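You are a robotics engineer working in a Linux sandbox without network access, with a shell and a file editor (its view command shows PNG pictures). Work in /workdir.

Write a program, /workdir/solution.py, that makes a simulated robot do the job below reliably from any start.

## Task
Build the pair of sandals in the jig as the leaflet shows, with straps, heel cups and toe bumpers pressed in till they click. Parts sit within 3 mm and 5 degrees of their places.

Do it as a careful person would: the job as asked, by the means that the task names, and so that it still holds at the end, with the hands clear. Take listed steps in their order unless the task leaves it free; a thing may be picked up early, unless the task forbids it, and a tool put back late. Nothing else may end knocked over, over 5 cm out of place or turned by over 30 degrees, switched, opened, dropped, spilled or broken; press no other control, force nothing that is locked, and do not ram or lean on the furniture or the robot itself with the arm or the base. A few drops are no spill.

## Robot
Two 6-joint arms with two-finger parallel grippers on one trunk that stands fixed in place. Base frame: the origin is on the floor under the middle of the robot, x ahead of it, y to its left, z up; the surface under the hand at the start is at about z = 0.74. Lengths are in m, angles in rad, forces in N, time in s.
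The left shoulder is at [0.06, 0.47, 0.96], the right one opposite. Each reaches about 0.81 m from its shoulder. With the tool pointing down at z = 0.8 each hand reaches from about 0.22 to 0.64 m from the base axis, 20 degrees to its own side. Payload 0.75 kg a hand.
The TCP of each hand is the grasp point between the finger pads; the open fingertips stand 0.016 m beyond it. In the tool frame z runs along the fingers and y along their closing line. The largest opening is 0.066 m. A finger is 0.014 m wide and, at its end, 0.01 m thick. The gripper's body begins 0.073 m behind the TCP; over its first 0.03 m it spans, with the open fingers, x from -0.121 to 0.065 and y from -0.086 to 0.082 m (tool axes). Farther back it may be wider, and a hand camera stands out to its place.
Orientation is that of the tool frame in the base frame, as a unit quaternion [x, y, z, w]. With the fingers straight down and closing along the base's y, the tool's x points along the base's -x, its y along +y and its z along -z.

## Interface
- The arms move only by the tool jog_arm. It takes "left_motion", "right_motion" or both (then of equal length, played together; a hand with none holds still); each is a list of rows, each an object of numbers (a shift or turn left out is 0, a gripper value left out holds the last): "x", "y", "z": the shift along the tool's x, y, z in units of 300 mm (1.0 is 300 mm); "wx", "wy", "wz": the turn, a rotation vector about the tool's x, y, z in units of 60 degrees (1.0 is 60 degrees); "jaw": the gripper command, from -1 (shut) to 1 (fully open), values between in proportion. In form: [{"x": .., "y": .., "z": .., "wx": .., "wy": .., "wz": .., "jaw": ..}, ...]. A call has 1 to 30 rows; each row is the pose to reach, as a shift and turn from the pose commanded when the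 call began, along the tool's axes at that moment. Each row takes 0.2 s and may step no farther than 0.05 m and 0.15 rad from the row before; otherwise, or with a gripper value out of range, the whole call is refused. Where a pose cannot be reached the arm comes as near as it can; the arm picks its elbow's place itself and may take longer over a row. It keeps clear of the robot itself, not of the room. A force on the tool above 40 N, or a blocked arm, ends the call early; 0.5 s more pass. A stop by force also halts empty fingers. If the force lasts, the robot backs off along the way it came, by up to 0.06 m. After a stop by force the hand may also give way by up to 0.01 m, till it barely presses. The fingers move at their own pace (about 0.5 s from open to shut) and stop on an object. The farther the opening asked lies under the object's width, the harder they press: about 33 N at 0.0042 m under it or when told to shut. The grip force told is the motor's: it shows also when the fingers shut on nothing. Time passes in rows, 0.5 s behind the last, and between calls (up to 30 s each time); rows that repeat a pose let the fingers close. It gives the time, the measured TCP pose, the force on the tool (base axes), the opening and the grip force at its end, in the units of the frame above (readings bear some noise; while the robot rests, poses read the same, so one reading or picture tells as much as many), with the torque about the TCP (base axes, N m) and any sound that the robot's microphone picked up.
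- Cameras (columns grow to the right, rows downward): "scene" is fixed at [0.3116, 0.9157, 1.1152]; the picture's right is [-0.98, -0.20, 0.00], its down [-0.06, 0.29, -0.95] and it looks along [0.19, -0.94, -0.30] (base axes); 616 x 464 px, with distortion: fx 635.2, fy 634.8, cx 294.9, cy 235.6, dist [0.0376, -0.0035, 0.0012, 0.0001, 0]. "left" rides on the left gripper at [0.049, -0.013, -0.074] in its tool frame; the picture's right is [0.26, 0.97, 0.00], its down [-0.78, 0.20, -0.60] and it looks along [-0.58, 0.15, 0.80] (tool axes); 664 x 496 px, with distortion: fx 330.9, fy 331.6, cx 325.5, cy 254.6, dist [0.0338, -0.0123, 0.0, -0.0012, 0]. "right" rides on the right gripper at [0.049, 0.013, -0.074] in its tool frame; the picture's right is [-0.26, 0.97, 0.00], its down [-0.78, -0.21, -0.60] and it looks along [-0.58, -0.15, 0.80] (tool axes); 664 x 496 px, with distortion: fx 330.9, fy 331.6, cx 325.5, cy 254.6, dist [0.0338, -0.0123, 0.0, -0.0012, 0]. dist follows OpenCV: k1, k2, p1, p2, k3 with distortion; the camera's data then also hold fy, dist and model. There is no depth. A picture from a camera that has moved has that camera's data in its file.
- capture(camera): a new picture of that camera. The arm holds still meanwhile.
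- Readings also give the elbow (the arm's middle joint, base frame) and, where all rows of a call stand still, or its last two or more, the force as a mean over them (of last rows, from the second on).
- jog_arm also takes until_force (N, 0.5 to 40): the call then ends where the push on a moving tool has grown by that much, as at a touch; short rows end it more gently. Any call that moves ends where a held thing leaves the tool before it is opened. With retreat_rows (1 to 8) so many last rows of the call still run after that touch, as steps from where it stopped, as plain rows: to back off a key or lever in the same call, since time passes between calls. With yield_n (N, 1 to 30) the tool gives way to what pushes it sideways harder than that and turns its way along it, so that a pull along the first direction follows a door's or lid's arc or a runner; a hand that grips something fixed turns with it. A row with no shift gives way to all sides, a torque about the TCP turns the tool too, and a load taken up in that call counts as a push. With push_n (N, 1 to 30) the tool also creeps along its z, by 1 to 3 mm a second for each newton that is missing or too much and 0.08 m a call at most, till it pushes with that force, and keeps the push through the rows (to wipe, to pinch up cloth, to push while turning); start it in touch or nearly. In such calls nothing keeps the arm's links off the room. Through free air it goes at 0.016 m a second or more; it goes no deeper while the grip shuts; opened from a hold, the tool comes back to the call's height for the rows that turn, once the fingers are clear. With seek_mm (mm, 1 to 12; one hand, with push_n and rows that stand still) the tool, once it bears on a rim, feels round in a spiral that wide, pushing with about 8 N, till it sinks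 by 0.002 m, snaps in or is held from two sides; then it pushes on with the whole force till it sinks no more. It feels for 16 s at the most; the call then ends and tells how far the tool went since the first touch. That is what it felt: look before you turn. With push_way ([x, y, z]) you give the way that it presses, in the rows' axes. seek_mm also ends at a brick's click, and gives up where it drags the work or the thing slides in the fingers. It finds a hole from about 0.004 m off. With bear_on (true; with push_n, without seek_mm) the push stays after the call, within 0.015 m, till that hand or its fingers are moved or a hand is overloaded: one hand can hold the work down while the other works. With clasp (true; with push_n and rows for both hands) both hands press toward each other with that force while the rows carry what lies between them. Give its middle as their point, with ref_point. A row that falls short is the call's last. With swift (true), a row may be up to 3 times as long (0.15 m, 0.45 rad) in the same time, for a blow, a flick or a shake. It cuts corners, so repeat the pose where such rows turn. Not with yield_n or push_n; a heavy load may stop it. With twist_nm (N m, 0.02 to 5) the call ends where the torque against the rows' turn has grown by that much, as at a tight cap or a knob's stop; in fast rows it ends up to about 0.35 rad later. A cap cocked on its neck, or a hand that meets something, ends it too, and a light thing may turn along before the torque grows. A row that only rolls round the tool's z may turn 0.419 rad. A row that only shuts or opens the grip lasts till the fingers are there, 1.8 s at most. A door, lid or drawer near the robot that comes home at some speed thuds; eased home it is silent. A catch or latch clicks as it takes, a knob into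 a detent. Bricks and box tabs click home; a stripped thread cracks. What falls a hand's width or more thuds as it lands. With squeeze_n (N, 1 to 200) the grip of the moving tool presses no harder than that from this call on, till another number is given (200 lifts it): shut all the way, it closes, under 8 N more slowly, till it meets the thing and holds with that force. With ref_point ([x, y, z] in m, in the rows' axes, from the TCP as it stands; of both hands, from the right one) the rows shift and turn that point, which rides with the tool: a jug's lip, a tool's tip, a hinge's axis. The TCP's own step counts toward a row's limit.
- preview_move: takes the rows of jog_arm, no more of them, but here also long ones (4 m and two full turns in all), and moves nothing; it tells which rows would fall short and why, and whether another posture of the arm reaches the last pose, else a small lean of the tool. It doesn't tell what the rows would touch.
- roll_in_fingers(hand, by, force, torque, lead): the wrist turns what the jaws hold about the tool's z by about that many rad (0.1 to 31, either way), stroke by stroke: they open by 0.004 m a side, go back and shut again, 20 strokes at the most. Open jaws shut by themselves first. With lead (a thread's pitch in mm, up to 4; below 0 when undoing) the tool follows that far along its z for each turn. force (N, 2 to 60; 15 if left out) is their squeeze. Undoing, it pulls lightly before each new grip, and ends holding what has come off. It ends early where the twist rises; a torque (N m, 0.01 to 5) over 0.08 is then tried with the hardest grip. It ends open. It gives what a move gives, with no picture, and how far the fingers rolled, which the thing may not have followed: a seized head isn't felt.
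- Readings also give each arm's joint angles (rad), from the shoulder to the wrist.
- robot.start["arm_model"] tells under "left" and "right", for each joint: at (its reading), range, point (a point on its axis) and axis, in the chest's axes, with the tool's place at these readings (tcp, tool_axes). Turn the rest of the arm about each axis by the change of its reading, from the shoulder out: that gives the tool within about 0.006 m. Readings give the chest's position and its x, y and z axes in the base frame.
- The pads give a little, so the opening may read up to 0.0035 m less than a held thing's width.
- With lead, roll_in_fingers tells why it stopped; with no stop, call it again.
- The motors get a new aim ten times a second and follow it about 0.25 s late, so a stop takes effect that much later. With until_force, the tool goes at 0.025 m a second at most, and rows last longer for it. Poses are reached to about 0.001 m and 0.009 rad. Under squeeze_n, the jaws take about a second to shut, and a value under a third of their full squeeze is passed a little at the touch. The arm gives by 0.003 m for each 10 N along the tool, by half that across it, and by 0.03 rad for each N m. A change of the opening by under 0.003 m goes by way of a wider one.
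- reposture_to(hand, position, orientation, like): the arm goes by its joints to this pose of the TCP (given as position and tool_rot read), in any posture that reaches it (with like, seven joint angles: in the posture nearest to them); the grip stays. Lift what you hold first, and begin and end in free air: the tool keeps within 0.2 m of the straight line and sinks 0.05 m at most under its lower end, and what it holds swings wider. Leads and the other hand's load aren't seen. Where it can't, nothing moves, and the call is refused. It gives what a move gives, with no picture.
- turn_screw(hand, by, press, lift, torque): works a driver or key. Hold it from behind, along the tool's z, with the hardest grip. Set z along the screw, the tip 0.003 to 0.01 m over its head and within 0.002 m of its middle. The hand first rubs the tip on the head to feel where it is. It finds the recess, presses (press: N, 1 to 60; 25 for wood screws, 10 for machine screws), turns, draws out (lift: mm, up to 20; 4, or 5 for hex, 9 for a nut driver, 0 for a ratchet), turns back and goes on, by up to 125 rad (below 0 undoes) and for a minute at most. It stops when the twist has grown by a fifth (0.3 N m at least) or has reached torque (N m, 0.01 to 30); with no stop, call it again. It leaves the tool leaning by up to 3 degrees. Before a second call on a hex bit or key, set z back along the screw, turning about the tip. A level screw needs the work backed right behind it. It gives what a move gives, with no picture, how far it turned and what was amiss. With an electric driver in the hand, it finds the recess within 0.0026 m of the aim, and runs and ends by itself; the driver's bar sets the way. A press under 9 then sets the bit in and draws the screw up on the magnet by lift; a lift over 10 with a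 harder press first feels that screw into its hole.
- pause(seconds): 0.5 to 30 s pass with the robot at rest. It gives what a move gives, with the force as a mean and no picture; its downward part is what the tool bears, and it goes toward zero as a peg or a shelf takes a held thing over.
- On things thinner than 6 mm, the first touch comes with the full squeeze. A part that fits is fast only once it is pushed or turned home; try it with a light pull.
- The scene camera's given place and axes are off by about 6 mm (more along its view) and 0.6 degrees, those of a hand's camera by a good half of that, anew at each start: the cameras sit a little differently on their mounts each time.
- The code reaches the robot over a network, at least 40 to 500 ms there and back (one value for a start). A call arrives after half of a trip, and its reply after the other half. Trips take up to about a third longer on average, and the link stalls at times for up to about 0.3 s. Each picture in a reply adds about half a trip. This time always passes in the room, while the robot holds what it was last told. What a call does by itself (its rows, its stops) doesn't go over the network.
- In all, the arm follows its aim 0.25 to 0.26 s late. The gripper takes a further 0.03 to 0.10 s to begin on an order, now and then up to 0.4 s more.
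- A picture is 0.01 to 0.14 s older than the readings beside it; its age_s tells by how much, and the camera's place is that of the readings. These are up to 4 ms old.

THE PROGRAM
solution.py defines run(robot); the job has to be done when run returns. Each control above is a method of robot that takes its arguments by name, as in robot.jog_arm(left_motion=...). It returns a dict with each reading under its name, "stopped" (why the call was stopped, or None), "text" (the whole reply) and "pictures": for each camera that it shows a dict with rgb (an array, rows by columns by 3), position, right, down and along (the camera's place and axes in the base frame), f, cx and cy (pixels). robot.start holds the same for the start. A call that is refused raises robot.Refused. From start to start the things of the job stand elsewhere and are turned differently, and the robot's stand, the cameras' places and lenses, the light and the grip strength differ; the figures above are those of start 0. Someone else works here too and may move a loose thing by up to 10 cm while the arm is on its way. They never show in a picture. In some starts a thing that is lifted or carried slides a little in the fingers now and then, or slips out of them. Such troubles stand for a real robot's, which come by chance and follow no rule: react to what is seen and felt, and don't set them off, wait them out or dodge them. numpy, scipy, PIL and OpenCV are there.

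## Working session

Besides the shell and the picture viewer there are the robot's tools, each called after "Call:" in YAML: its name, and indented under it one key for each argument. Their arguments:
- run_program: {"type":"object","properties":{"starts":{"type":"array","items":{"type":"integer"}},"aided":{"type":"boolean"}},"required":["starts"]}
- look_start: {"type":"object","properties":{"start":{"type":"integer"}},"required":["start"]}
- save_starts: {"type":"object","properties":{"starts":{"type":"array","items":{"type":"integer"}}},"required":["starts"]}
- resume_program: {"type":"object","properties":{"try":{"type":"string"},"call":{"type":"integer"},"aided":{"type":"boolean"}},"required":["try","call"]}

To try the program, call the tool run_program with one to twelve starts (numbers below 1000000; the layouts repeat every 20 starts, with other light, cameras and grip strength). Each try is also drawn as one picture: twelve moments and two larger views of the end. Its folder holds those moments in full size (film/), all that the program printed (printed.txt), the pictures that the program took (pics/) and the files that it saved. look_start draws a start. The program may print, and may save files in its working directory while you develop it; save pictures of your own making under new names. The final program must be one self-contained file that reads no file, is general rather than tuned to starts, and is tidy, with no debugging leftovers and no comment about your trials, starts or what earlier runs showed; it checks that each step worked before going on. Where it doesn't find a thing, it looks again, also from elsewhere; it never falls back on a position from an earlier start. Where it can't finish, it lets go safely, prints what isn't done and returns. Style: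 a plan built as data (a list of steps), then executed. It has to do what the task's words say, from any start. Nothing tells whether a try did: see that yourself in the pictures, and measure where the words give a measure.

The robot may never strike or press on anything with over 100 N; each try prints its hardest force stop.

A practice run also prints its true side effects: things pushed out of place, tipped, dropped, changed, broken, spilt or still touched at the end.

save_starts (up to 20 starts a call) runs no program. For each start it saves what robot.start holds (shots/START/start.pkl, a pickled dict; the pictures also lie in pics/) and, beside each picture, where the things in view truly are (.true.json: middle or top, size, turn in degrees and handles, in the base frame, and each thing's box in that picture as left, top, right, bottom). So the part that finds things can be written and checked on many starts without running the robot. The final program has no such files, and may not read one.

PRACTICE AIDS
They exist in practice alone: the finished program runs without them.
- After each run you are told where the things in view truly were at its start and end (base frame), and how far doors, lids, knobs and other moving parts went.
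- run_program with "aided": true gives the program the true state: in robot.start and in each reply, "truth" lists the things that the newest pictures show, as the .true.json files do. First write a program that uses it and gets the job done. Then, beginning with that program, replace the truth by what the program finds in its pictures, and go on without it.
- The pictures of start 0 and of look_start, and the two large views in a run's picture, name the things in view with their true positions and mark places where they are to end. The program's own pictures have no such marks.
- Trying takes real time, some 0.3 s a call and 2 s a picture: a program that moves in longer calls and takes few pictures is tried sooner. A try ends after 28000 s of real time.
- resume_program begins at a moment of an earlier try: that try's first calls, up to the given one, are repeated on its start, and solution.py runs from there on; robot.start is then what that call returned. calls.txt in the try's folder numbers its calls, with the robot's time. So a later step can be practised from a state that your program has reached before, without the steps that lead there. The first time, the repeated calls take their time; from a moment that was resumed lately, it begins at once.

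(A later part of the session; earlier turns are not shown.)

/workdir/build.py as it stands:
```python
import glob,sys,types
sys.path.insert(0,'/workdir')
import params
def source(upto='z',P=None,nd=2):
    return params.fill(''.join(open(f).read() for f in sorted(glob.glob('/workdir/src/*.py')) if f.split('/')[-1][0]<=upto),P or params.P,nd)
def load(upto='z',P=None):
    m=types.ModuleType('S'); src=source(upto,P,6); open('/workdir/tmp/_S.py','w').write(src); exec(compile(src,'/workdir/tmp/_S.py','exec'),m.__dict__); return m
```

```bash
cd /workdir && cat src/h_job.py dev.py mk.py
```

```text
# ---------------------------------------------------------------- the job

Step = namedtuple("Step", "kind side")
PLAN = [Step("outsole", 1), Step("outsole", -1),
        Step("shank", -1), Step("shank", 1),
        Step("heel cushion", 1), Step("ball cushion", 1), Step("heel cushion", -1), Step("ball cushion", -1),
        Step("footbed", -1), Step("footbed", 1),
        Step("heel cup", 1), Step("heel cup", -1), Step("toe bumper", -1), Step("toe bumper", 1),
        Step("toe strap", 1), Step("middle strap", 1), Step("instep strap", 1),
        Step("toe strap", -1), Step("middle strap", -1), Step("instep strap", -1)]

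ENTRY = {"outsole": 7, "footbed": 13, **dict.fromkeys(INSERTS, 7), **dict.fromkeys(SOCKETS, PEG)}
PUSHES = (5, 9, 13, 18, 24, 30)


class Builder:
    def __init__(self, robot):
        self.world = World(robot)
        self.hands = self.world.hands

    def note(self, *words):
        pass

    # ------------------------------------------------------------ looking round

    def lookout(self, hand, x, y, z=1.0):
        return pose([x, hand.side * y - 0.05, z], attitude(0, 0))

    def area(self, side):
        return BENCH[:2] + ((-0.05, BENCH[3]) if side > 0 else (BENCH[2], -0.05))

    def survey(self):
        world = self.world
        for hand in self.hands.values():
            hand.start_from(self.lookout(hand, 0.33, 0.19))
        for hand in self.hands.values():
            picture = world.snap(hand)
            if not calibrate_mount(hand, [picture]):
                raise Trouble("fingers not seen")
            picture.mask_fingers(hand.mount, hand.gap)
            if world.jig.pose is None:
                if not world.search(picture, hand, world.jig, BENCH):
                    raise Trouble("jig not seen")
                world.put(world.rack, None, world.jig.pose @ pose([0.18, 0, 0]), spread([15, 15, 0.05], [0.02, 0.02, 2]))
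                for (kind, side), part in world.parts.items():
                    if kind in SOCKETS:
                        world.put(part, world.rack, rack_place(kind, side), SEATED)
            else:
                world.track(picture, hand, world.jig)
            for body in [world.rack] + [p for p in world.known() if p.parent is world.rack and p.side == hand.side]:
                world.track(picture, hand, body)
            loose = [p for (kind, side), p in world.parts.items() if side == hand.side and kind not in SOCKETS]
            for x, y in ((0.36, 0.36), (0.42, 0.36), (0.30, 0.30)):
                for part in loose:
                    if part.pose is None:
                        world.search(picture, hand, part, self.area(hand.side))
                if all(part.pose is not None for part in loose) and x != 0.36:
                    break
                hand.move(self.lookout(hand, x, y))
                picture = world.look(hand, distance=0.6)
            self.note("survey", hand.name, [(str(p), p.quality and round(p.quality, 2), p.pose is not None and np.round(p.pose[:2, 3], 4)) for p in loose])

    def locate(self, part):
        """Seeks a part that is not where it was."""
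        world, hand = self.world, self.hands[part.side]
        part.pose = None
        self.park(self.hands[-hand.side])
        for x, y in ((0.36, 0.33), (0.42, 0.40), (0.30, 0.25), (0.42, 0.22)):
            self.travel(hand, self.lookout(hand, x, y, 0.97))
            picture = world.look(hand, distance=0.6)
            if world.search(picture, hand, part, self.area(part.side)):
                self.note("located", str(part), part.quality, part.pose[:2, 3])
                return
        raise Trouble(f"the {part} is nowhere to be seen")

    # ------------------------------------------------------------ moving about

    def travel(self, hand, target):
        """Goes up, over everything on the way, and down to the target or as near above it as is safe."""
        relief, tool, points = Relief(self.world), hand.tool, hand_points(hand.opening)
        if hand.load is not None:
            points = np.vstack([points, apply(hand.load.pose, hand.load.points[::3])])
        way = [nudged(tool, difference(target, tool) * share) for share in np.linspace(0, 1, 25)]
        height = max(at[2, 3] - relief.room(apply(at, points), 15) for at in way) + 0.012
        if tool[2, 3] < height - 0.004:
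            hand.move(shifted(tool, UP * (height - tool[2, 3])))
        hand.move(shifted(target, UP * max(0, height - target[2, 3])))

    def park(self, hand):
        if hand.side * (hand.tool[1, 3] + 0.05) < 0.25:
            self.travel(hand, pose([0.38, hand.side * 0.3 - 0.05, 0.92], attitude(0, 10 * DEG)))

    def reach(self, hand, target, tolerance):
        for _ in range(3):
            hand.move(target, 0.012)
            miss = difference(hand.tool, target)
            self.note("reach", np.round(miss[:3] / MM, 1), np.round(miss[3:] / DEG, 1))
            if norm(miss[:3]) < tolerance:
                break
        return norm(miss[:3])

    # ------------------------------------------------------------ picking

    def base_of(self, part):
        """What a part is fitted into."""
        if part.kind == "outsole":
            return self.world.jig
        return self.world.parts["footbed" if part.kind in SOCKETS else "outsole", part.side]

    def goal(self, part):
        return self.world.place(self.base_of(part)) @ seat(part.kind, part.side)

    def choose_grasp(self, part):
        grasp = plan_grasp(self.world, self.hands[part.side], part, self.goal(part))
        if grasp.cost > 70:
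            grasp = min(grasp, plan_grasp(self.world, self.hands[-part.side], part, self.goal(part)), key=lambda g: g.cost)
        part.pose = part.pose @ grasp.symmetry
        self.note("grasp", str(part), grasp.hand.name, round(grasp.cost), "tilt", round(np.arccos(-grasp.tool[2, 2]) / DEG),
                  "skew", round(np.arctan2(-grasp.tool[0, 1], grasp.tool[1, 1]) / DEG))
        return grasp

    def pick(self, part):
        world = self.world
        for _ in range(4):
            grasp = self.choose_grasp(part)
            hand, expected = grasp.hand, world.place(part)
            self.park(self.hands[-hand.side])
            hand.opening = min(OPEN, grasp.width + 0.014)
            rise = UP * (apply(expected, part.points)[:, 2].max() + 0.03 - (expected @ grasp.tool)[2, 3])
            self.travel(hand, shifted(expected @ grasp.tool, rise))
            if norm(difference(hand.tool, shifted(expected @ grasp.tool, rise))[:3]) > 0.008:
                hand.move(shifted(expected @ grasp.tool, rise))
            world.look(hand, part, FOUND if part.parent is None else SEATED)
            moved = difference(world.place(part), expected)
            self.note("seen", part.quality, np.round(moved / np.repeat([MM, DEG], 3), 1))
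            if (part.quality or 0) < 0.6:
                self.locate(part)
            elif norm(moved[:2]) < 0.012 and abs(moved[5]) < 10 * DEG:
                break
        else:
            raise Trouble(f"the {part} does not stay in view")
        target = world.place(part) @ grasp.tool
        if norm(difference(hand.tool, target)[:2]) > 0.003:
            hand.move(shifted(target, rise - UP * 0.008))
        if self.reach(hand, target, 1.5 * MM) > 5 * MM:
            self.note("far off")
        hand.set_fingers(0)
        self.note("gap", hand.gap, grasp.width)
        if not -0.006 < hand.gap - grasp.width < 0.004:
            raise Trouble(f"the fingers did not close on the {part}")
        if part.parent is None:
            middle = inverse(hand.tool) @ world.place(part)
            part.pose = shifted(part.pose, -hand.tool[:3, 1] * apply(middle, apply(grasp.tool, PAD))[1])
        world.look(hand, part, spread([2, 2, 0], [0, 0, 4]) if part.parent is None else SEATED)
        sunk = ENTRY[part.kind] * (part.parent is not None)
        world.hand_over(part, hand, HELD * 4)
        hand.load = part
        self.note("held", part.quality, np.round(difference(inverse(part.pose), grasp.tool) / np.repeat([MM, DEG], 3), 1))
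        if sunk:
            hand.move(shifted(hand.tool, UP * (sunk + 8) * MM), 0.005)
        return grasp

    # ------------------------------------------------------------ fitting

    def miss(self, part):
        """How far the part is from its seat: mm and degrees."""
        return difference(self.world.place(part), self.goal(part)) / np.repeat([MM, DEG], 3)

    def tool_for(self, part, height, aside=(0, 0)):
        return shifted(self.goal(part), np.r_[aside, height] * MM) @ inverse(part.pose)

    def check_hold(self, hand, grasp):
        if hand.gap < grasp.width - 0.008:
            raise Trouble(f"the {hand.load} slipped from the fingers")

    def line_up(self, hand, grasp, height, aside):
        """Hovers with the part over its seat until the camera shows it true."""
        part = hand.load
        for _ in range(5):
            hand.approach(self.tool_for(part, height, aside))
            self.check_hold(hand, grasp)
            picture = self.world.look(hand)
            miss = self.miss(part)
            self.note("hover", np.round(miss, 1), part.quality, [(str(b), round(b.quality, 2)) for b in picture.seen])
            if norm(miss[:2] - aside) + abs(miss[5]) * DEG * part.radius / MM < 1.0:
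                break

    def sink(self, hand, height, push, aside=(0, 0)):
        hand.move(self.tool_for(hand.load, height, aside), 0.004, push)
        self.note("sink", height, push, np.round(self.miss(hand.load), 1), hand.sounds)
        return self.miss(hand.load)[2]

    def fit_in(self, grasp):
        world, hand = self.world, grasp.hand
        part, entry = hand.load, ENTRY[hand.load.kind]
        hover = entry + (6 if part.radius > 0.05 else 5)
        self.travel(hand, self.tool_for(part, hover + 6))
        self.check_hold(hand, grasp)
        world.look(hand)
        for aside in ((0, 0), (0, 0), (1.2, 0), (-1.2, 0), (0, 1.2), (0, -1.2)):
            self.line_up(hand, grasp, hover, aside)
            if self.sink(hand, entry - 4.5, 1.5, aside) < entry - 3:
                break
            world.look(hand)
            self.note("blocked", np.round(self.miss(part), 1))
            if self.miss(part)[2] < entry - 3:
                break
        hand.sounds.clear()
        for push in PUSHES if part.kind in SOCKETS else (4, 8):
            if self.sink(hand, 0, push) < 1 and part.kind not in SOCKETS or "snap" in hand.sounds:
                break
        self.let_go(hand, grasp.width + 0.014)
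        world.put(part, self.base_of(part), inverse(world.place(self.base_of(part))) @ self.released, spread([1, 1, 2], [1.5, 1.5, 1]))
        world.look(hand, part, spread([2, 2, 3], [2, 2, 2]))
        self.note("placed", str(part), np.round(self.miss(part), 1), part.quality, hand.sounds)

    def let_go(self, hand, opening):
        part = hand.load
        self.released = self.world.place(part)
        hand.set_fingers(opening)
        self.note("opened", hand.sounds)
        hand.load = None
        self.world.put(part, None, self.released, FOUND)
        hand.move(shifted(hand.tool, UP * (apply(self.released, part.points)[:, 2].max() + 0.028 - hand.tool[2, 3])))

    def do(self, step):
        part = self.world.parts[step.kind, step.side]
        for _ in range(3):
            try:
                if part.pose is None:
                    self.locate(part)
                return self.fit_in(self.pick(part))
            except Trouble as trouble:
                self.note("TROUBLE", trouble)
                for hand in self.hands.values():
                    if hand.load is not None or hand.opening == 0:
                        hand.load, part.pose = None, None
                        hand.set_fingers(OPEN)
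                        hand.move(shifted(hand.tool, UP * 0.05))


def run(robot):
    builder = Builder(robot)
    builder.survey()
    for step in PLAN:
        builder.do(step)
    for hand in builder.hands.values():
        builder.park(hand)


# ================= development harness (not part of the final program)
import pickle as _pk, time as _tm, sys as _sys, os as _os, traceback as _tb


class _Rec:
    def __init__(self, robot):
        self._r, self.start, self.Refused, self.n, self.t, self.pics = robot, robot.start, robot.Refused, 0, 0, 0
        self.f = open("rec.pkl", "wb")
        self._dump("start", {}, robot.start)

    def _dump(self, name, kw, r):
        r = dict(r)
        if r.get("pictures"):
            r["pictures"] = {c: dict(p, rgb=cv2.imencode(".png", p["rgb"], [cv2.IMWRITE_PNG_COMPRESSION, 1])[1]) for c, p in r["pictures"].items()}
        _pk.dump((name, kw, r), self.f); self.f.flush()

    def __getattr__(self, name):
        def call(**kw):
            r = getattr(self._r, name)(**kw)
            self.n += 1; self.t = r.get("time", self.t); self.pics += name == "capture"
            self.last = r
            if r.get("stopped") or r.get("heard") or "out of reach" in r["text"]:
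                print(f"   !! [{self.n}]", r.get("stopped"), r.get("heard"), "REACH" * ("out of reach" in r["text"]), r.get("left_contact_force"), r.get("right_contact_force"))
            self._dump(name, kw, r)
            return r
        return call


def _note(self, *words):
    r = self.world.robot
    print(f"[{r.n} p{r.pics} {r.t:.0f}s]", *words, flush=True)


Builder.note = _note
_learn = Hand.learn_lag


def _learn2(self):
    aim = self.solve(shifted(self.command, self.lag[AIM]))
    miss = self.angles - aim - self.lag_slopes(self.angles) @ self.lag[:16]
    _learn(self)
    r = self.robot
    print(f"      lag [{r.n} {r.t:.1f}] {self.name[0]}", np.round(miss / MM, 1), "".join("+" if w > 0 and x > .0025 else "-" if x > .0025 else "." for w, x in zip(self.ways, self.run)), "aim", np.round(self.lag[AIM] / MM, 1), "play", np.round(self.lag[6:12] / MM, 1), "q2", self.angles[1])


Hand.learn_lag = _learn2
_run = run


def run(robot):
    np.set_printoptions(suppress=True, linewidth=200)
    cv2.setNumThreads(1)
    t = _tm.time()
    _run(_Rec(robot))
    print("real", round(_tm.time() - t), "cpu", round(_tm.process_time()))
import build,sys
src=build.source()
if 'final' not in sys.argv: src='import os\nfor _k in("OMP_NUM_THREADS","OPENBLAS_NUM_THREADS"): os.environ[_k]="1"\n'+src+open('/workdir/dev.py').read()
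open('/workdir/solution.py','w').write(src); compile(src,'solution.py','exec'); print(len(src.split('\n')),'lines')
```

```bash
cd /workdir && ls runs | tail -8 && head -c 9000 runs/010_start0/printed.txt
```

```text
007_start1
007_start2
008_start1
009_start1
010_start0
010_start1
010_start2
010_start3
      lag [4 8.7] l [ 3.1 -2.3  5.1 -2.2 -0.1  0.4] --+--- aim [-0.7 -0.1 -0.2] play [ 5.2 12.9  9.2  2.5  3.   6.4] q2 -0.051
[5 p2 9s] survey left [('left outsole', 0.91, array([0.4836, 0.151 ])), ('left footbed', 0.94, array([0.4389, 0.2598])), ('left shank', 0.98, array([0.4553, 0.3801])), ('left heel cushion', 0.93, array([0.5082, 0.389 ])), ('left ball cushion', 0.93, array([0.571 , 0.3767]))]
      lag [7 15.9] r [-1.1 -6.2  5.   4.1  6.9 -4.5] --+++- aim [-0.8 -0.7  0.6] play [ 5.  12.5  9.2  2.4  2.9  6.3] q2 -0.197
      lag [9 19.4] r [  0.8  14.9 -10.   -4.6   2.    5.1] -+--+- aim [ 0.5 -1.   0.4] play [5.1 6.4 5.7 1.9 2.9 6.5] q2 0.01
      lag [11 22.7] r [ 0.7  1.6  2.9  2.9 -8.3 -0.6] +-++++ aim [ 1.1 -0.7  0.2] play [4.9 6.4 5.5 1.7 2.9 6.4] q2 -0.318
[12 p6 23s] survey right [('right outsole', 0.85, array([ 0.4866, -0.2283])), ('right footbed', 0.92, array([ 0.4883, -0.3535])), ('right shank', 0.92, array([ 0.4775, -0.4351])), ('right heel cushion', 0.89, array([ 0.3532, -0.4219])), ('right ball cushion', None, False)]
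[12 p6 23s] grasp left outsole left 11 tilt 10 skew 0
      lag [13 26.8] l [-5.3  6.5 -4.6  3.1  2.1 -4.7] ++---+ aim [-0.4 -0.4 -0.4] play [ 5.5 11.6  8.7  2.5  3.   6.7] q2 0.709
[14 p7 27s] seen 0.9572382135657513 [-1.   0.3 -0.  -0.  -0.  -0.1]
      lag [15 29.0] l [-0.  -3.3  6.  -0.5 -3.7  3.8] +++--+ aim [-0.2 -0.1  0.2] play [ 5.5 11.4  6.3  2.5  3.   6.7] q2 0.71
      lag [16 30.4] l [ 2.   1.6 -3.4 -3.2  6.5 -0.4] ++---+ aim [-0.2 -1.3  1.2] play [ 5.5 11.4  6.6  2.5  3.   6.7] q2 0.744
[16 p7 30s] reach [-0.4 -0.2 -0. ] [ 0.3  0.1 -0.2]
[17 p7 32s] gap 0.0536 0.054
[18 p8 32s] held 0.9345575838731145 [ 0.4  0.   0.8  0.2 -0.  -0.2]
      lag [19 34.3] l [ 0.   8.3 -2.5  3.6  6.1 -1.2] +--++- aim [-0.2 -1.5  2.4] play [ 5.5 15.5  6.6  1.7  2.4  6.7] q2 0.703
      lag [20 36.5] l [-0.7  1.5  1.2  2.2 -1.8 -1.2] ++--++ aim [-0.2 -1.4  2.4] play [ 5.5 15.4  6.6  1.7  2.4  6.8] q2 1.0
      lag [22 39.1] l [-1.1 -5.3 14.3  0.5 -7.9  6.5] +++--+ aim [-1.8 -0.9  1.4] play [ 5.5 15.5  6.6  1.7  2.6  6.8] q2 1.005
[23 p10 39s] hover [-0.5  1.2 11.4 -0.1  0.2  0.3] 0.9206787540556841 [('left heel cup', 0.94), ('rack', 0.84), ('jig', 0.89), ('left toe bumper', 0.88), ('left outsole', 0.92)]
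      lag [24 41.8] l [  4.7  -1.5   7.8  -4.9 -15.1   2.6] +++--+ aim [-3.3 -0.8 -2.4] play [ 5.5 15.5  6.7  1.7  2.5  6.8] q2 1.005
[25 p11 42s] hover [-0.8 -1.5 11.9 -0.2 -0.5 -0.2] 0.9189672545982692 [('left heel cup', 0.96), ('rack', 0.83), ('jig', 0.85), ('left toe bumper', 0.91), ('left outsole', 0.92)]
      lag [26 44.4] l [ -3.1   0.5 -10.6   5.6  12.5  -8.3] +++--+ aim [-0.7 -0.2  1.4] play [ 5.5 15.5  6.7  1.7  2.5  6.8] q2 1.009
[27 p12 44s] hover [ 0.5  0.2 13.7  0.1  0.5 -0.1] 0.9215842122873802 [('left heel cup', 0.91), ('rack', 0.81), ('jig', 0.91), ('left toe bumper', 0.9), ('left outsole', 0.92)]
[28 p12 47s] sink 2.5 1.5 [-0.6  0.5  0.7  0.4  0.   0.2] []
[29 p12 48s] sink 0 4 [-0.7  0.5  0.2  0.3 -0.   0.2] []
[30 p12 50s] opened []
      lag [31 51.0] l [ 0.   2.1 -7.8 -0.7  2.  -2.3] .--++- aim [ 0.1 -0.5  1.2] play [ 5.5 15.1  6.6  1.9  2.6  6.6] q2 0.993
[32 p13 51s] placed left outsole [ 0.8  0.4  2.3 -0.5 -1.9  0.2] 0.9384862801341154 []
[32 p13 51s] grasp right outsole right 11 tilt 10 skew 0
      lag [33 53.0] l [ 0.  -2.6 -0.1 -0.6 -2.3  1.4] .--++- aim [ 0.  -0.4  0.9] play [ 5.6 15.   6.6  1.9  2.6  6.6] q2 0.984
      lag [34 56.0] l [ 5.7 -9.5  8.4 -5.1 -2.6 10.4] --+++- aim [-0.4 -1.2  0.5] play [ 5.6 14.9  6.6  1.8  2.5  6.4] q2 0.108
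      lag [35 59.2] r [-1.8 -2.3 -1.   1.9 -2.5 -6.1] ++---+ aim [ 1.1 -0.6  0.3] play [4.9 6.5 5.4 1.7 2.9 6.4] q2 0.543
[36 p14 59s] seen 0.937037342113916 [-0.5  0.5  0.  -0.   0.   0. ]
      lag [37 61.7] r [ 2.  -3.4  3.6 -3.4 -4.   8. ] ++---+ aim [-0.9  0.4 -0.1] play [4.9 6.5 5.5 1.7 2.9 6.4] q2 0.604
[37 p14 62s] reach [-0.3  0.6  0.9] [ 0.1 -0.2 -0.2]
[38 p14 63s] gap 0.0537 0.054
[39 p15 63s] held 0.911291971393668 [-0.3  0.1  1.2 -0.1 -0.2 -0. ]
      lag [40 65.8] r [ 2.  15.4 -4.4 -0.2 12.4 -5.5] +--++- aim [0.2 0.9 0.1] play [ 4.9 10.5  5.5  1.8  0.8  4.5] q2 0.565
      lag [41 67.8] r [ -1.7 -12.2  14.1  -2.9 -10.1   7.9] ++-.++ aim [-0.1 -1.6  0.6] play [ 4.9 11.6  5.6  1.9  1.1  4.4] q2 0.705
      lag [43 70.6] r [-4.7  0.8 -1.   3.3 -1.  -9.3] +++--+ aim [ 2.4 -3.8  0.3] play [ 4.9 11.5  5.6  1.9  0.9  4.4] q2 0.73
[44 p17 71s] hover [ 1.6 -0.9 12.7  0.   0.1  0.2] 0.8946775438482462 [('right heel cup', 0.92), ('rack', 0.78), ('jig', 0.89), ('right outsole', 0.89), ('right toe bumper', 0.97)]
      lag [45 73.3] r [ 4.7  7.  -4.8 -2.2 10.9  7. ] +++--+ aim [ 1.3 -0.5  1.1] play [ 4.9 11.5  5.5  1.9  1.   4.5] q2 0.735
[46 p18 73s] hover [-2.2 -0.3 10.7 -0.6  0.3 -0.1] 0.8872972607654669 [('right heel cup', 0.91), ('rack', 0.8), ('jig', 0.9), ('right outsole', 0.89), ('right toe bumper', 0.97)]
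      lag [47 75.9] r [-2.5 -5.8 -0.9  1.1 -5.9 -5.6] +++--+ aim [ 2.3 -2.3  1. ] play [ 4.9 11.5  5.5  1.9  1.   4.5] q2 0.723
[48 p19 76s] hover [ 2.7  1.7 16.5  0.5 -0.4  0.2] 0.89302502461342 [('right heel cup', 0.94), ('rack', 0.82), ('jig', 0.88), ('right outsole', 0.89), ('right toe bumper', 0.98)]
      lag [49 78.8] r [ 0.7 -0.1 -1.2 -1.6 -2.6  0.9] +++--+ aim [ 2.3 -2.4  0.9] play [ 4.9 11.5  5.5  2.   1.   4.5] q2 0.728
[50 p20 79s] hover [ 0.4  1.  13.3  0.1 -0.1  0.1] 0.8990552605426364 [('right heel cup', 0.93), ('rack', 0.79), ('jig', 0.9), ('right outsole', 0.9), ('right toe bumper', 0.96)]
      lag [51 81.4] r [-1.2  2.6  2.5 -2.5  0.1 -0. ] +++--+ aim [ 2.3 -2.5  0.8] play [ 4.9 11.5  5.5  2.   1.   4.5] q2 0.73
[52 p21 81s] hover [-0.4 -1.6 10.8 -0.3  0.2  0. ] 0.8963851255898181 [('right heel cup', 0.92), ('rack', 0.79), ('jig', 0.9), ('right outsole', 0.9), ('right toe bumper', 0.97)]
[53 p21 84s] sink 2.5 1.5 [-1.1 -0.9  2.4 -0.3  0.2 -0. ] []
[54 p21 85s] sink 0 4 [-1.1 -0.6 -1.1 -0.2  0.2 -0.1] []
[55 p21 86s] opened []
      lag [56 87.5] r [ -2.   10.  -15.2   2.7  11.8   0.7] .--++- aim [ 3.9 -0.2  1.8] play [ 4.9 12.   5.9  1.7  0.8  4.6] q2 0.726
[57 p22 88s] placed right outsole [-0.7 -0.6 -0.5 -0.1 -0.1 -0.2] 0.8806146555630228 []
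[57 p22 88s] grasp right shank right 195 tilt 10 skew 0
      lag [58 92.9] r [ -5.2  -6.1  13.    2.9  -8.  -11.9] -.-++- aim [ 2.9 -0.4  1.3] play [ 4.8 11.9  5.9  1.7  0.8  4.5] q2 0.419
[59 p23 93s] seen 0.5360409304102934 [-1.3  0.1 -0.  -0.   0.  -1.3]
      lag [60 96.5] r [  6.4 -14.1   0.4  -1.6   0.4  11.3] +--.++ aim [1.9 0.  0.8] play [ 4.7 11.9  5.9  1.7  0.8  4.2] q2 -0.161
[61 p24 96s] located right shank 0.9355489890986243 [ 0.47909357 -0.43382924]
[61 p24 96s] grasp right shank right 195 tilt 10 skew 0
      lag [62 101.4] r [ -6.2  -2.5   7.5  -2.4  -7.8 -10.9] -+-+-- aim [0.8 0.6 1.3] play [ 4.6 12.   5.8  1.7  0.8  4. ] q2 0.417
[63 p25 101s] seen 0.6065577166028004 [ 0.   0.1 -0.  -0.  -0.  -1.2]
      lag [64 103.6] r [ 2.   7.2 -5.7 -1.5  6.7  5.5] ++-+-+ aim [2.8 1.7 1.2] play [ 4.7 12.   5.8  1.6  0.8  3.7] q2 0.457
      lag [65 104.7] r [ -1.   -2.4  -1.6   8.   -0.4 -13.8] .+++-- aim [ 2.1 -2.3  0.5] play [ 4.7 11.9  6.8  1.6  1.   3.7] q2 0.478
[65 p25 105s] reach [1.3 0.4 1.4] [ 0.2 -0.3  0.4]
      lag [66 106.5] r [ 14.    1.8   0.5 -20.1   7.7  30.2] .++--+ aim [2.8 6.3 2.3] play [ 4.8 11.8  6.7 -0.1  0.9  4. ] q2 0.482
[66 p25 106s] reach [-2.6  3.8 -1.1] [-0.4  0.6  0. ]
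      lag [67 107.7] r [-7.  -2.3 -2.6  5.   9.7 -4.8] -.++-- aim [3.2 2.6 4.5] play [ 4.8 11.8  6.6 -0.6  0.9  4.1] q2 0.478
[67 p25 108s] reach [-0.1 -2.2  1.3] [ 0.2  0.3 -0.3]
[68 p25 109s] gap 0.0089 0.01
[69 p26 109s] held 0.644673219799586 [-0.7 -0.3  2.1  0.2 -0.1  0.8]
      lag [70 111.4] r [ -1.    4.8 -10.4  -3.8  -6.7   9.6] ----++ aim [4.8 4.6 1.9] play [ 4.4 11.5  6.5 -0.8  1.4  3.3] q2 0.407
      lag [71 114.8] r [  5.1  -9.5  14.2   9.2  -9.5 -10.3] ++--++ aim [4.6 3.1 2.4] play [ 4.4 11.5  6.5 -0.8  1.5  3.3] q2 0.705
      lag [73 118.3] r [ 4.8  0.1 -1.5 -1.1  5.8  6.8] +++--+ aim [2.6 5.4 3.7] play [ 4.4 11.7  6.2 -0.8  1.8  3.3] q2 0.724
[74 p28 118s] hover [-1.6  1.5 12.8 -0.1  0.2 -0. ] 0.581461511299532 [('right heel cup', 0.95), ('rack', 0.79), ('jig', 0.84), ('right outsole', 0.83), ('right shank', 0.58), ('right toe bumper', 0.92)]
      lag [75 121.1] r [ 1.6 -6.1  9.6 -6.2 -5.3 10.7] +++--+ aim [-1.   6.2  3.1] play [ 4.4 11.7  6.3 -0.8  1.8  3.3] q2 0.717
[76 p29 121s] hover [-1.3 -1.7 12.2  0.  -0.1 -0.2] 0.6272883558642688 [('right heel cup', 0.91), ('rack', 0.71), ('jig', 0.87), ('right outsole', 0.83), ('right shank', 0.63), ('right toe bumper', 0.91)]
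      lag [77 123.7] r [-0.9  4.  -6.7  4.4  9.7 -2.6] +++--+ aim [0.5 6.8 4.6] play [ 4.4 11.7  6.3 -0.8  1.8  3.3] q2 0.728
[78 p30 124s] hover [ 0.7  0.6 13.   0.3  0.7 -0.4] 0.8454803017015929 [('right heel cup', 0.87), ('rack', 0.81), ('jig', 0.84), ('right outsole', 0.82), ('right shank', 0.85), ('right toe bumper', 0.97)]
      lag [79 126.4] r [ 2.2 -1.5 -0.8 -5.2 -5.4  0.7] ++
```

```bash
cd /workdir && grep -v "^      lag" runs/010_start3/printed.txt | sed -n 1,200p | cut -c1-220 | tail -n 90
```

```text
[181 p64 242s] seen 0.9569038183565641 [ 0.2 -0.6 -0.  -0.  -0.   1.9]
   !! [183] stopped in row 5 (right hand): the force on the tool passed its limit at 42 N (the readings are from after the stop); the commanded pose is now the measured one None  [1.2, -0.6, 0.7] [-0.3, -1.3, 3.6]
[183 p64 246s] reach [-50.2  14.6  -6. ] [ 7.6 18.7 -6.5]
   !! [184] stopped in row 5 (right hand): the force on the tool passed its limit at 57 N (the readings are from after the stop); the commanded pose is now the measured one None  [0.7, -0.7, -0.7] [2.2, 1.4, -0.9]
[184 p64 247s] reach [-57.5  26.9  -3.6] [ 13.2  24.2 -11.3]
   !! [185] stopped in row 5 (right hand): the force on the tool passed its limit at 50 N (the readings are from after the stop); the commanded pose is now the measured one None  [0.3, -0.8, 0.1] [0.5, 0.8, 1.8]
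[185 p64 249s] reach [-73.5  52.5  -1.2] [ 21.7  32.6 -16.8]
[185 p64 249s] far off
[186 p64 252s] gap 0.0 0.022
[186 p64 252s] TROUBLE the fingers did not close on the right ball cushion
[192 p66 261s] located right ball cushion 0.8944996309191706 [ 0.42383319 -0.48480252]
[192 p66 261s] grasp right ball cushion right 10 tilt 10 skew 0
[194 p67 264s] seen 0.9724138866449672 [ 0.3 -0.   0.  -0.  -0.   1.9]
[196 p67 267s] reach [-0.4  0.3  0.4] [-0.2 -0.2  0.2]
[197 p67 268s] gap 0.0208 0.022
[198 p68 268s] held 0.9402655943233863 [-0.1  0.2  0.2 -0.3 -0.2 -0.1]
[203 p70 276s] hover [-1.5 -1.1 12.3 -0.3  0.1 -0.1] 0.9331602694182157 [('right heel cup', 0.97), ('rack', 0.87), ('jig', 0.87), ('right ball cushion', 0.93), ('right outsole', 0.83), ('right shank', 0.55), ('right toe 
[205 p71 278s] hover [-0.3 -0.7 10.1 -0.4  0.2 -0.2] 0.915398037099158 [('right heel cup', 0.98), ('rack', 0.87), ('jig', 0.88), ('right ball cushion', 0.92), ('right outsole', 0.8), ('right shank', 0.5), ('right toe bum
[206 p71 280s] sink 2.5 1.5 [ 0.7  0.7  1.3  0.  -0.1  0.2] []
[207 p71 281s] sink 0 4 [ 1.2  0.2  0.5  0.2 -0.1  0.1] []
[208 p71 283s] opened []
[210 p72 284s] placed right ball cushion [ 0.8  0.2 -0.2 -0.2 -0.3  0.3] 0.9490452603705366 []
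[210 p72 284s] grasp right footbed right 11 tilt 10 skew 0
[214 p73 290s] seen 0.9583423873989505 [-0.2  1.  -0.   0.  -0.  -0.2]
[215 p73 292s] reach [ 0.1 -1.  -0.9] [-0.2  0.1 -0.1]
[216 p73 293s] gap 0.0537 0.054
[217 p74 293s] held 0.9112455957080815 [-0.3  0.1 -1.2 -0.2  0.1 -0.1]
[222 p76 300s] hover [-0.8 -1.7 18.6 -0.4  0.3  0.2] 0.8985666147191504 [('right heel cup', 0.88), ('right footbed', 0.9), ('right heel cushion', 0.83), ('rack', 0.78), ('jig', 0.69), ('right toe bumper', 0.9), ('left ou
[224 p77 302s] hover [ 1.9 -2.5 17.4  0.2 -0.  -0.2] 0.8947392717846527 [('right heel cup', 0.87), ('right footbed', 0.89), ('right heel cushion', 0.91), ('rack', 0.77), ('jig', 0.7), ('right toe bumper', 0.88), ('left o
[226 p78 305s] hover [-2.   1.5 18.9 -0.2  0.   0.3] 0.8955469806370553 [('right heel cup', 0.9), ('right footbed', 0.9), ('right heel cushion', 0.78), ('rack', 0.77), ('jig', 0.79), ('left outsole', 0.9)]
[228 p79 308s] hover [-2.6  4.9 20.9  0.1 -0.   0.2] 0.8990197866466068 [('right heel cup', 0.85), ('right footbed', 0.9), ('right heel cushion', 0.61), ('rack', 0.78), ('jig', 0.57), ('left outsole', 0.87)]
[230 p80 311s] hover [-0.7 -0.8 18.4 -0.3  0.  -0.1] 0.8967044264684544 [('right heel cup', 0.87), ('right footbed', 0.9), ('right heel cushion', 0.84), ('rack', 0.78), ('jig', 0.72), ('right toe bumper', 0.9), ('left ou
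[231 p80 313s] sink 8.5 1.5 [ 0.4 -0.5 10.1  0.1 -0.1 -0.4] []
[232 p81 313s] blocked [ 0.4 -0.6  9.6  0.1 -1.5 -0.3]
[233 p81 315s] sink 0 4 [-0.2 -2.7 -1.4 -0.1  0.  -0.4] []
[234 p81 316s] opened []
[236 p82 318s] placed right footbed [-0.1 -2.  -0.4 -0.  -0.  -0.2] 0.9014855429542539 []
[236 p82 318s] grasp left footbed left 11 tilt 10 skew 0
[241 p83 326s] seen 0.957960649393351 [-0.2 -1.1 -0.  -0.   0.  -0.6]
[242 p83 327s] reach [ 1.6 -1.  -0.6] [-0.1 -0.1  0.1]
[243 p83 328s] reach [-0.4 -0.9  0.1] [ 0.2 -0.1 -0.4]
[244 p83 330s] gap 0.0537 0.054
[245 p84 330s] held 0.9307269499075738 [-0.5  0.1 -0.   0.4 -0.  -0.8]
[250 p86 336s] hover [-1.1 -1.7 19.2 -0.5 -0.1 -0.1] 0.8943771406064773 [('rack', 0.75), ('left footbed', 0.89), ('jig', 0.72), ('left heel cup', 0.82)]
[252 p87 339s] hover [-0.4  1.9 15.8  0.3  0.3 -0. ] 0.8978641735650124 [('left heel cup', 0.9), ('left footbed', 0.9), ('rack', 0.77), ('jig', 0.73), ('left toe bumper', 0.92), ('left ball cushion', 0.71)]
[254 p88 341s] hover [ 0.4  0.7 17.2  0.1 -0.2  0.1] 0.895016459343729 [('left footbed', 0.9), ('left heel cup', 0.88), ('rack', 0.74), ('jig', 0.75), ('left toe bumper', 0.94)]
[255 p88 343s] sink 8.5 1.5 [ 0.   0.1 10.2 -0.  -0.1  0. ] []
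[256 p89 343s] blocked [-0.  -0.3 10.2 -0.   0.6 -0.1]
[258 p90 346s] hover [ 0.6 -0.  22.4 -0.3  0.5  0.1] 0.8981381843948096 [('left footbed', 0.9), ('left heel cup', 0.92), ('rack', 0.79), ('jig', 0.77), ('left toe bumper', 0.88)]
[259 p90 348s] sink 8.5 1.5 [-1.9  1.9  5.7  0.7  0.5 -0. ] []
[260 p90 349s] sink 0 4 [-1.9  1.1 -0.8  0.5  0.1 -0. ] []
[261 p90 352s] opened []
[263 p91 353s] placed left footbed [-1.3  1.3 -0.1 -0.  -0.1 -0.1] 0.8595732200011531 []
[263 p91 353s] grasp left heel cup right 128 tilt 64 skew 21
[268 p92 366s] seen 0.9476343969150336 [-0.3 -0.2  0.   0.  -0.   0.1]
[269 p92 368s] reach [ 2.3 -1.6  2. ] [ 0.5 -0.1 -0.4]
[270 p92 369s] reach [ 2.7 -4.3 -2. ] [-0.6 -0.1 -0.3]
[271 p92 370s] reach [-2.3  0.6 -3.7] [-0.5  0.5  0. ]
[272 p92 372s] gap 0.0426 0.04381000727313667
[273 p93 372s] held 0.8163178981006882 [-0.6 -0.3 -2.3 -0.1  0.1 -0.1]
[279 p95 382s] hover [ 2.3 -2.5 25.5 -2.5 -2.7  2.5] 0.8159360525086972 [('left heel cup', 0.82), ('right footbed', 0.76), ('jig', 0.58), ('left footbed', 0.78)]
[281 p96 384s] hover [ 1.7  0.4 24.9 -4.6 -5.9  5.7] 0.7951408683620869 [('left heel cup', 0.8), ('right footbed', 0.78), ('jig', 0.54), ('left footbed', 0.67)]
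[283 p97 387s] hover [  1.3  -6.6  20.8  -8.7 -10.2   9.1] 0.7997642099974605 [('left heel cup', 0.8), ('right footbed', 0.81), ('jig', 0.69), ('left footbed', 0.71)]
[285 p98 391s] hover [ -4.6 -15.9  22.6 -15.8 -12.8  11.2] 0.7592081099205815 [('left heel cup', 0.76), ('right footbed', 0.83), ('jig', 0.72), ('left footbed', 0.68)]
Traceback (most recent call last):
  File "solution.py", line 1446, in run
    _run(_Rec(robot))
    ~~~~^^^^^^^^^^^^^
  File "solution.py", line 1388, in run
    builder.do(step)
    ~~~~~~~~~~^^^^^^
  File "solution.py", line 1374, in do
    return self.fit_in(self.pick(part))
           ~~~~~~~~~~~^^^^^^^^^^^^^^^^^
  File "solution.py", line 1343, in fit_in
    self.line_up(hand, grasp, hover, aside)
    ~~~~~~~~~~~~^^^^^^^^^^^^^^^^^^^^^^^^^^^
  File "solution.py", line 1322, in line_up
    hand.approach(self.tool_for(part, height, aside))
    ~~~~~~~~~~~~~^^^^^^^^^^^^^^^^^^^^^^^^^^^^^^^^^^^^
  File "solution.py", line 723, in approach
    return self.follow(self.track_to(self.forward(before)[0], 0.02) + [before, (before + 2 * goal) / 3, goal])
           ~~~~~~~~~~~^^^^^^^^^^^^^^^^^^^^^^^^^^^^^^^^^^^^^^^^^^^^^^^^^^^^^^^^^^^^^^^^^^^^^^^^^^^^^^^^^^^^^^^^
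  File "solution.py", line 699, in follow
    done = self.send(commands)
  File "solution.py", line 680, in send
```

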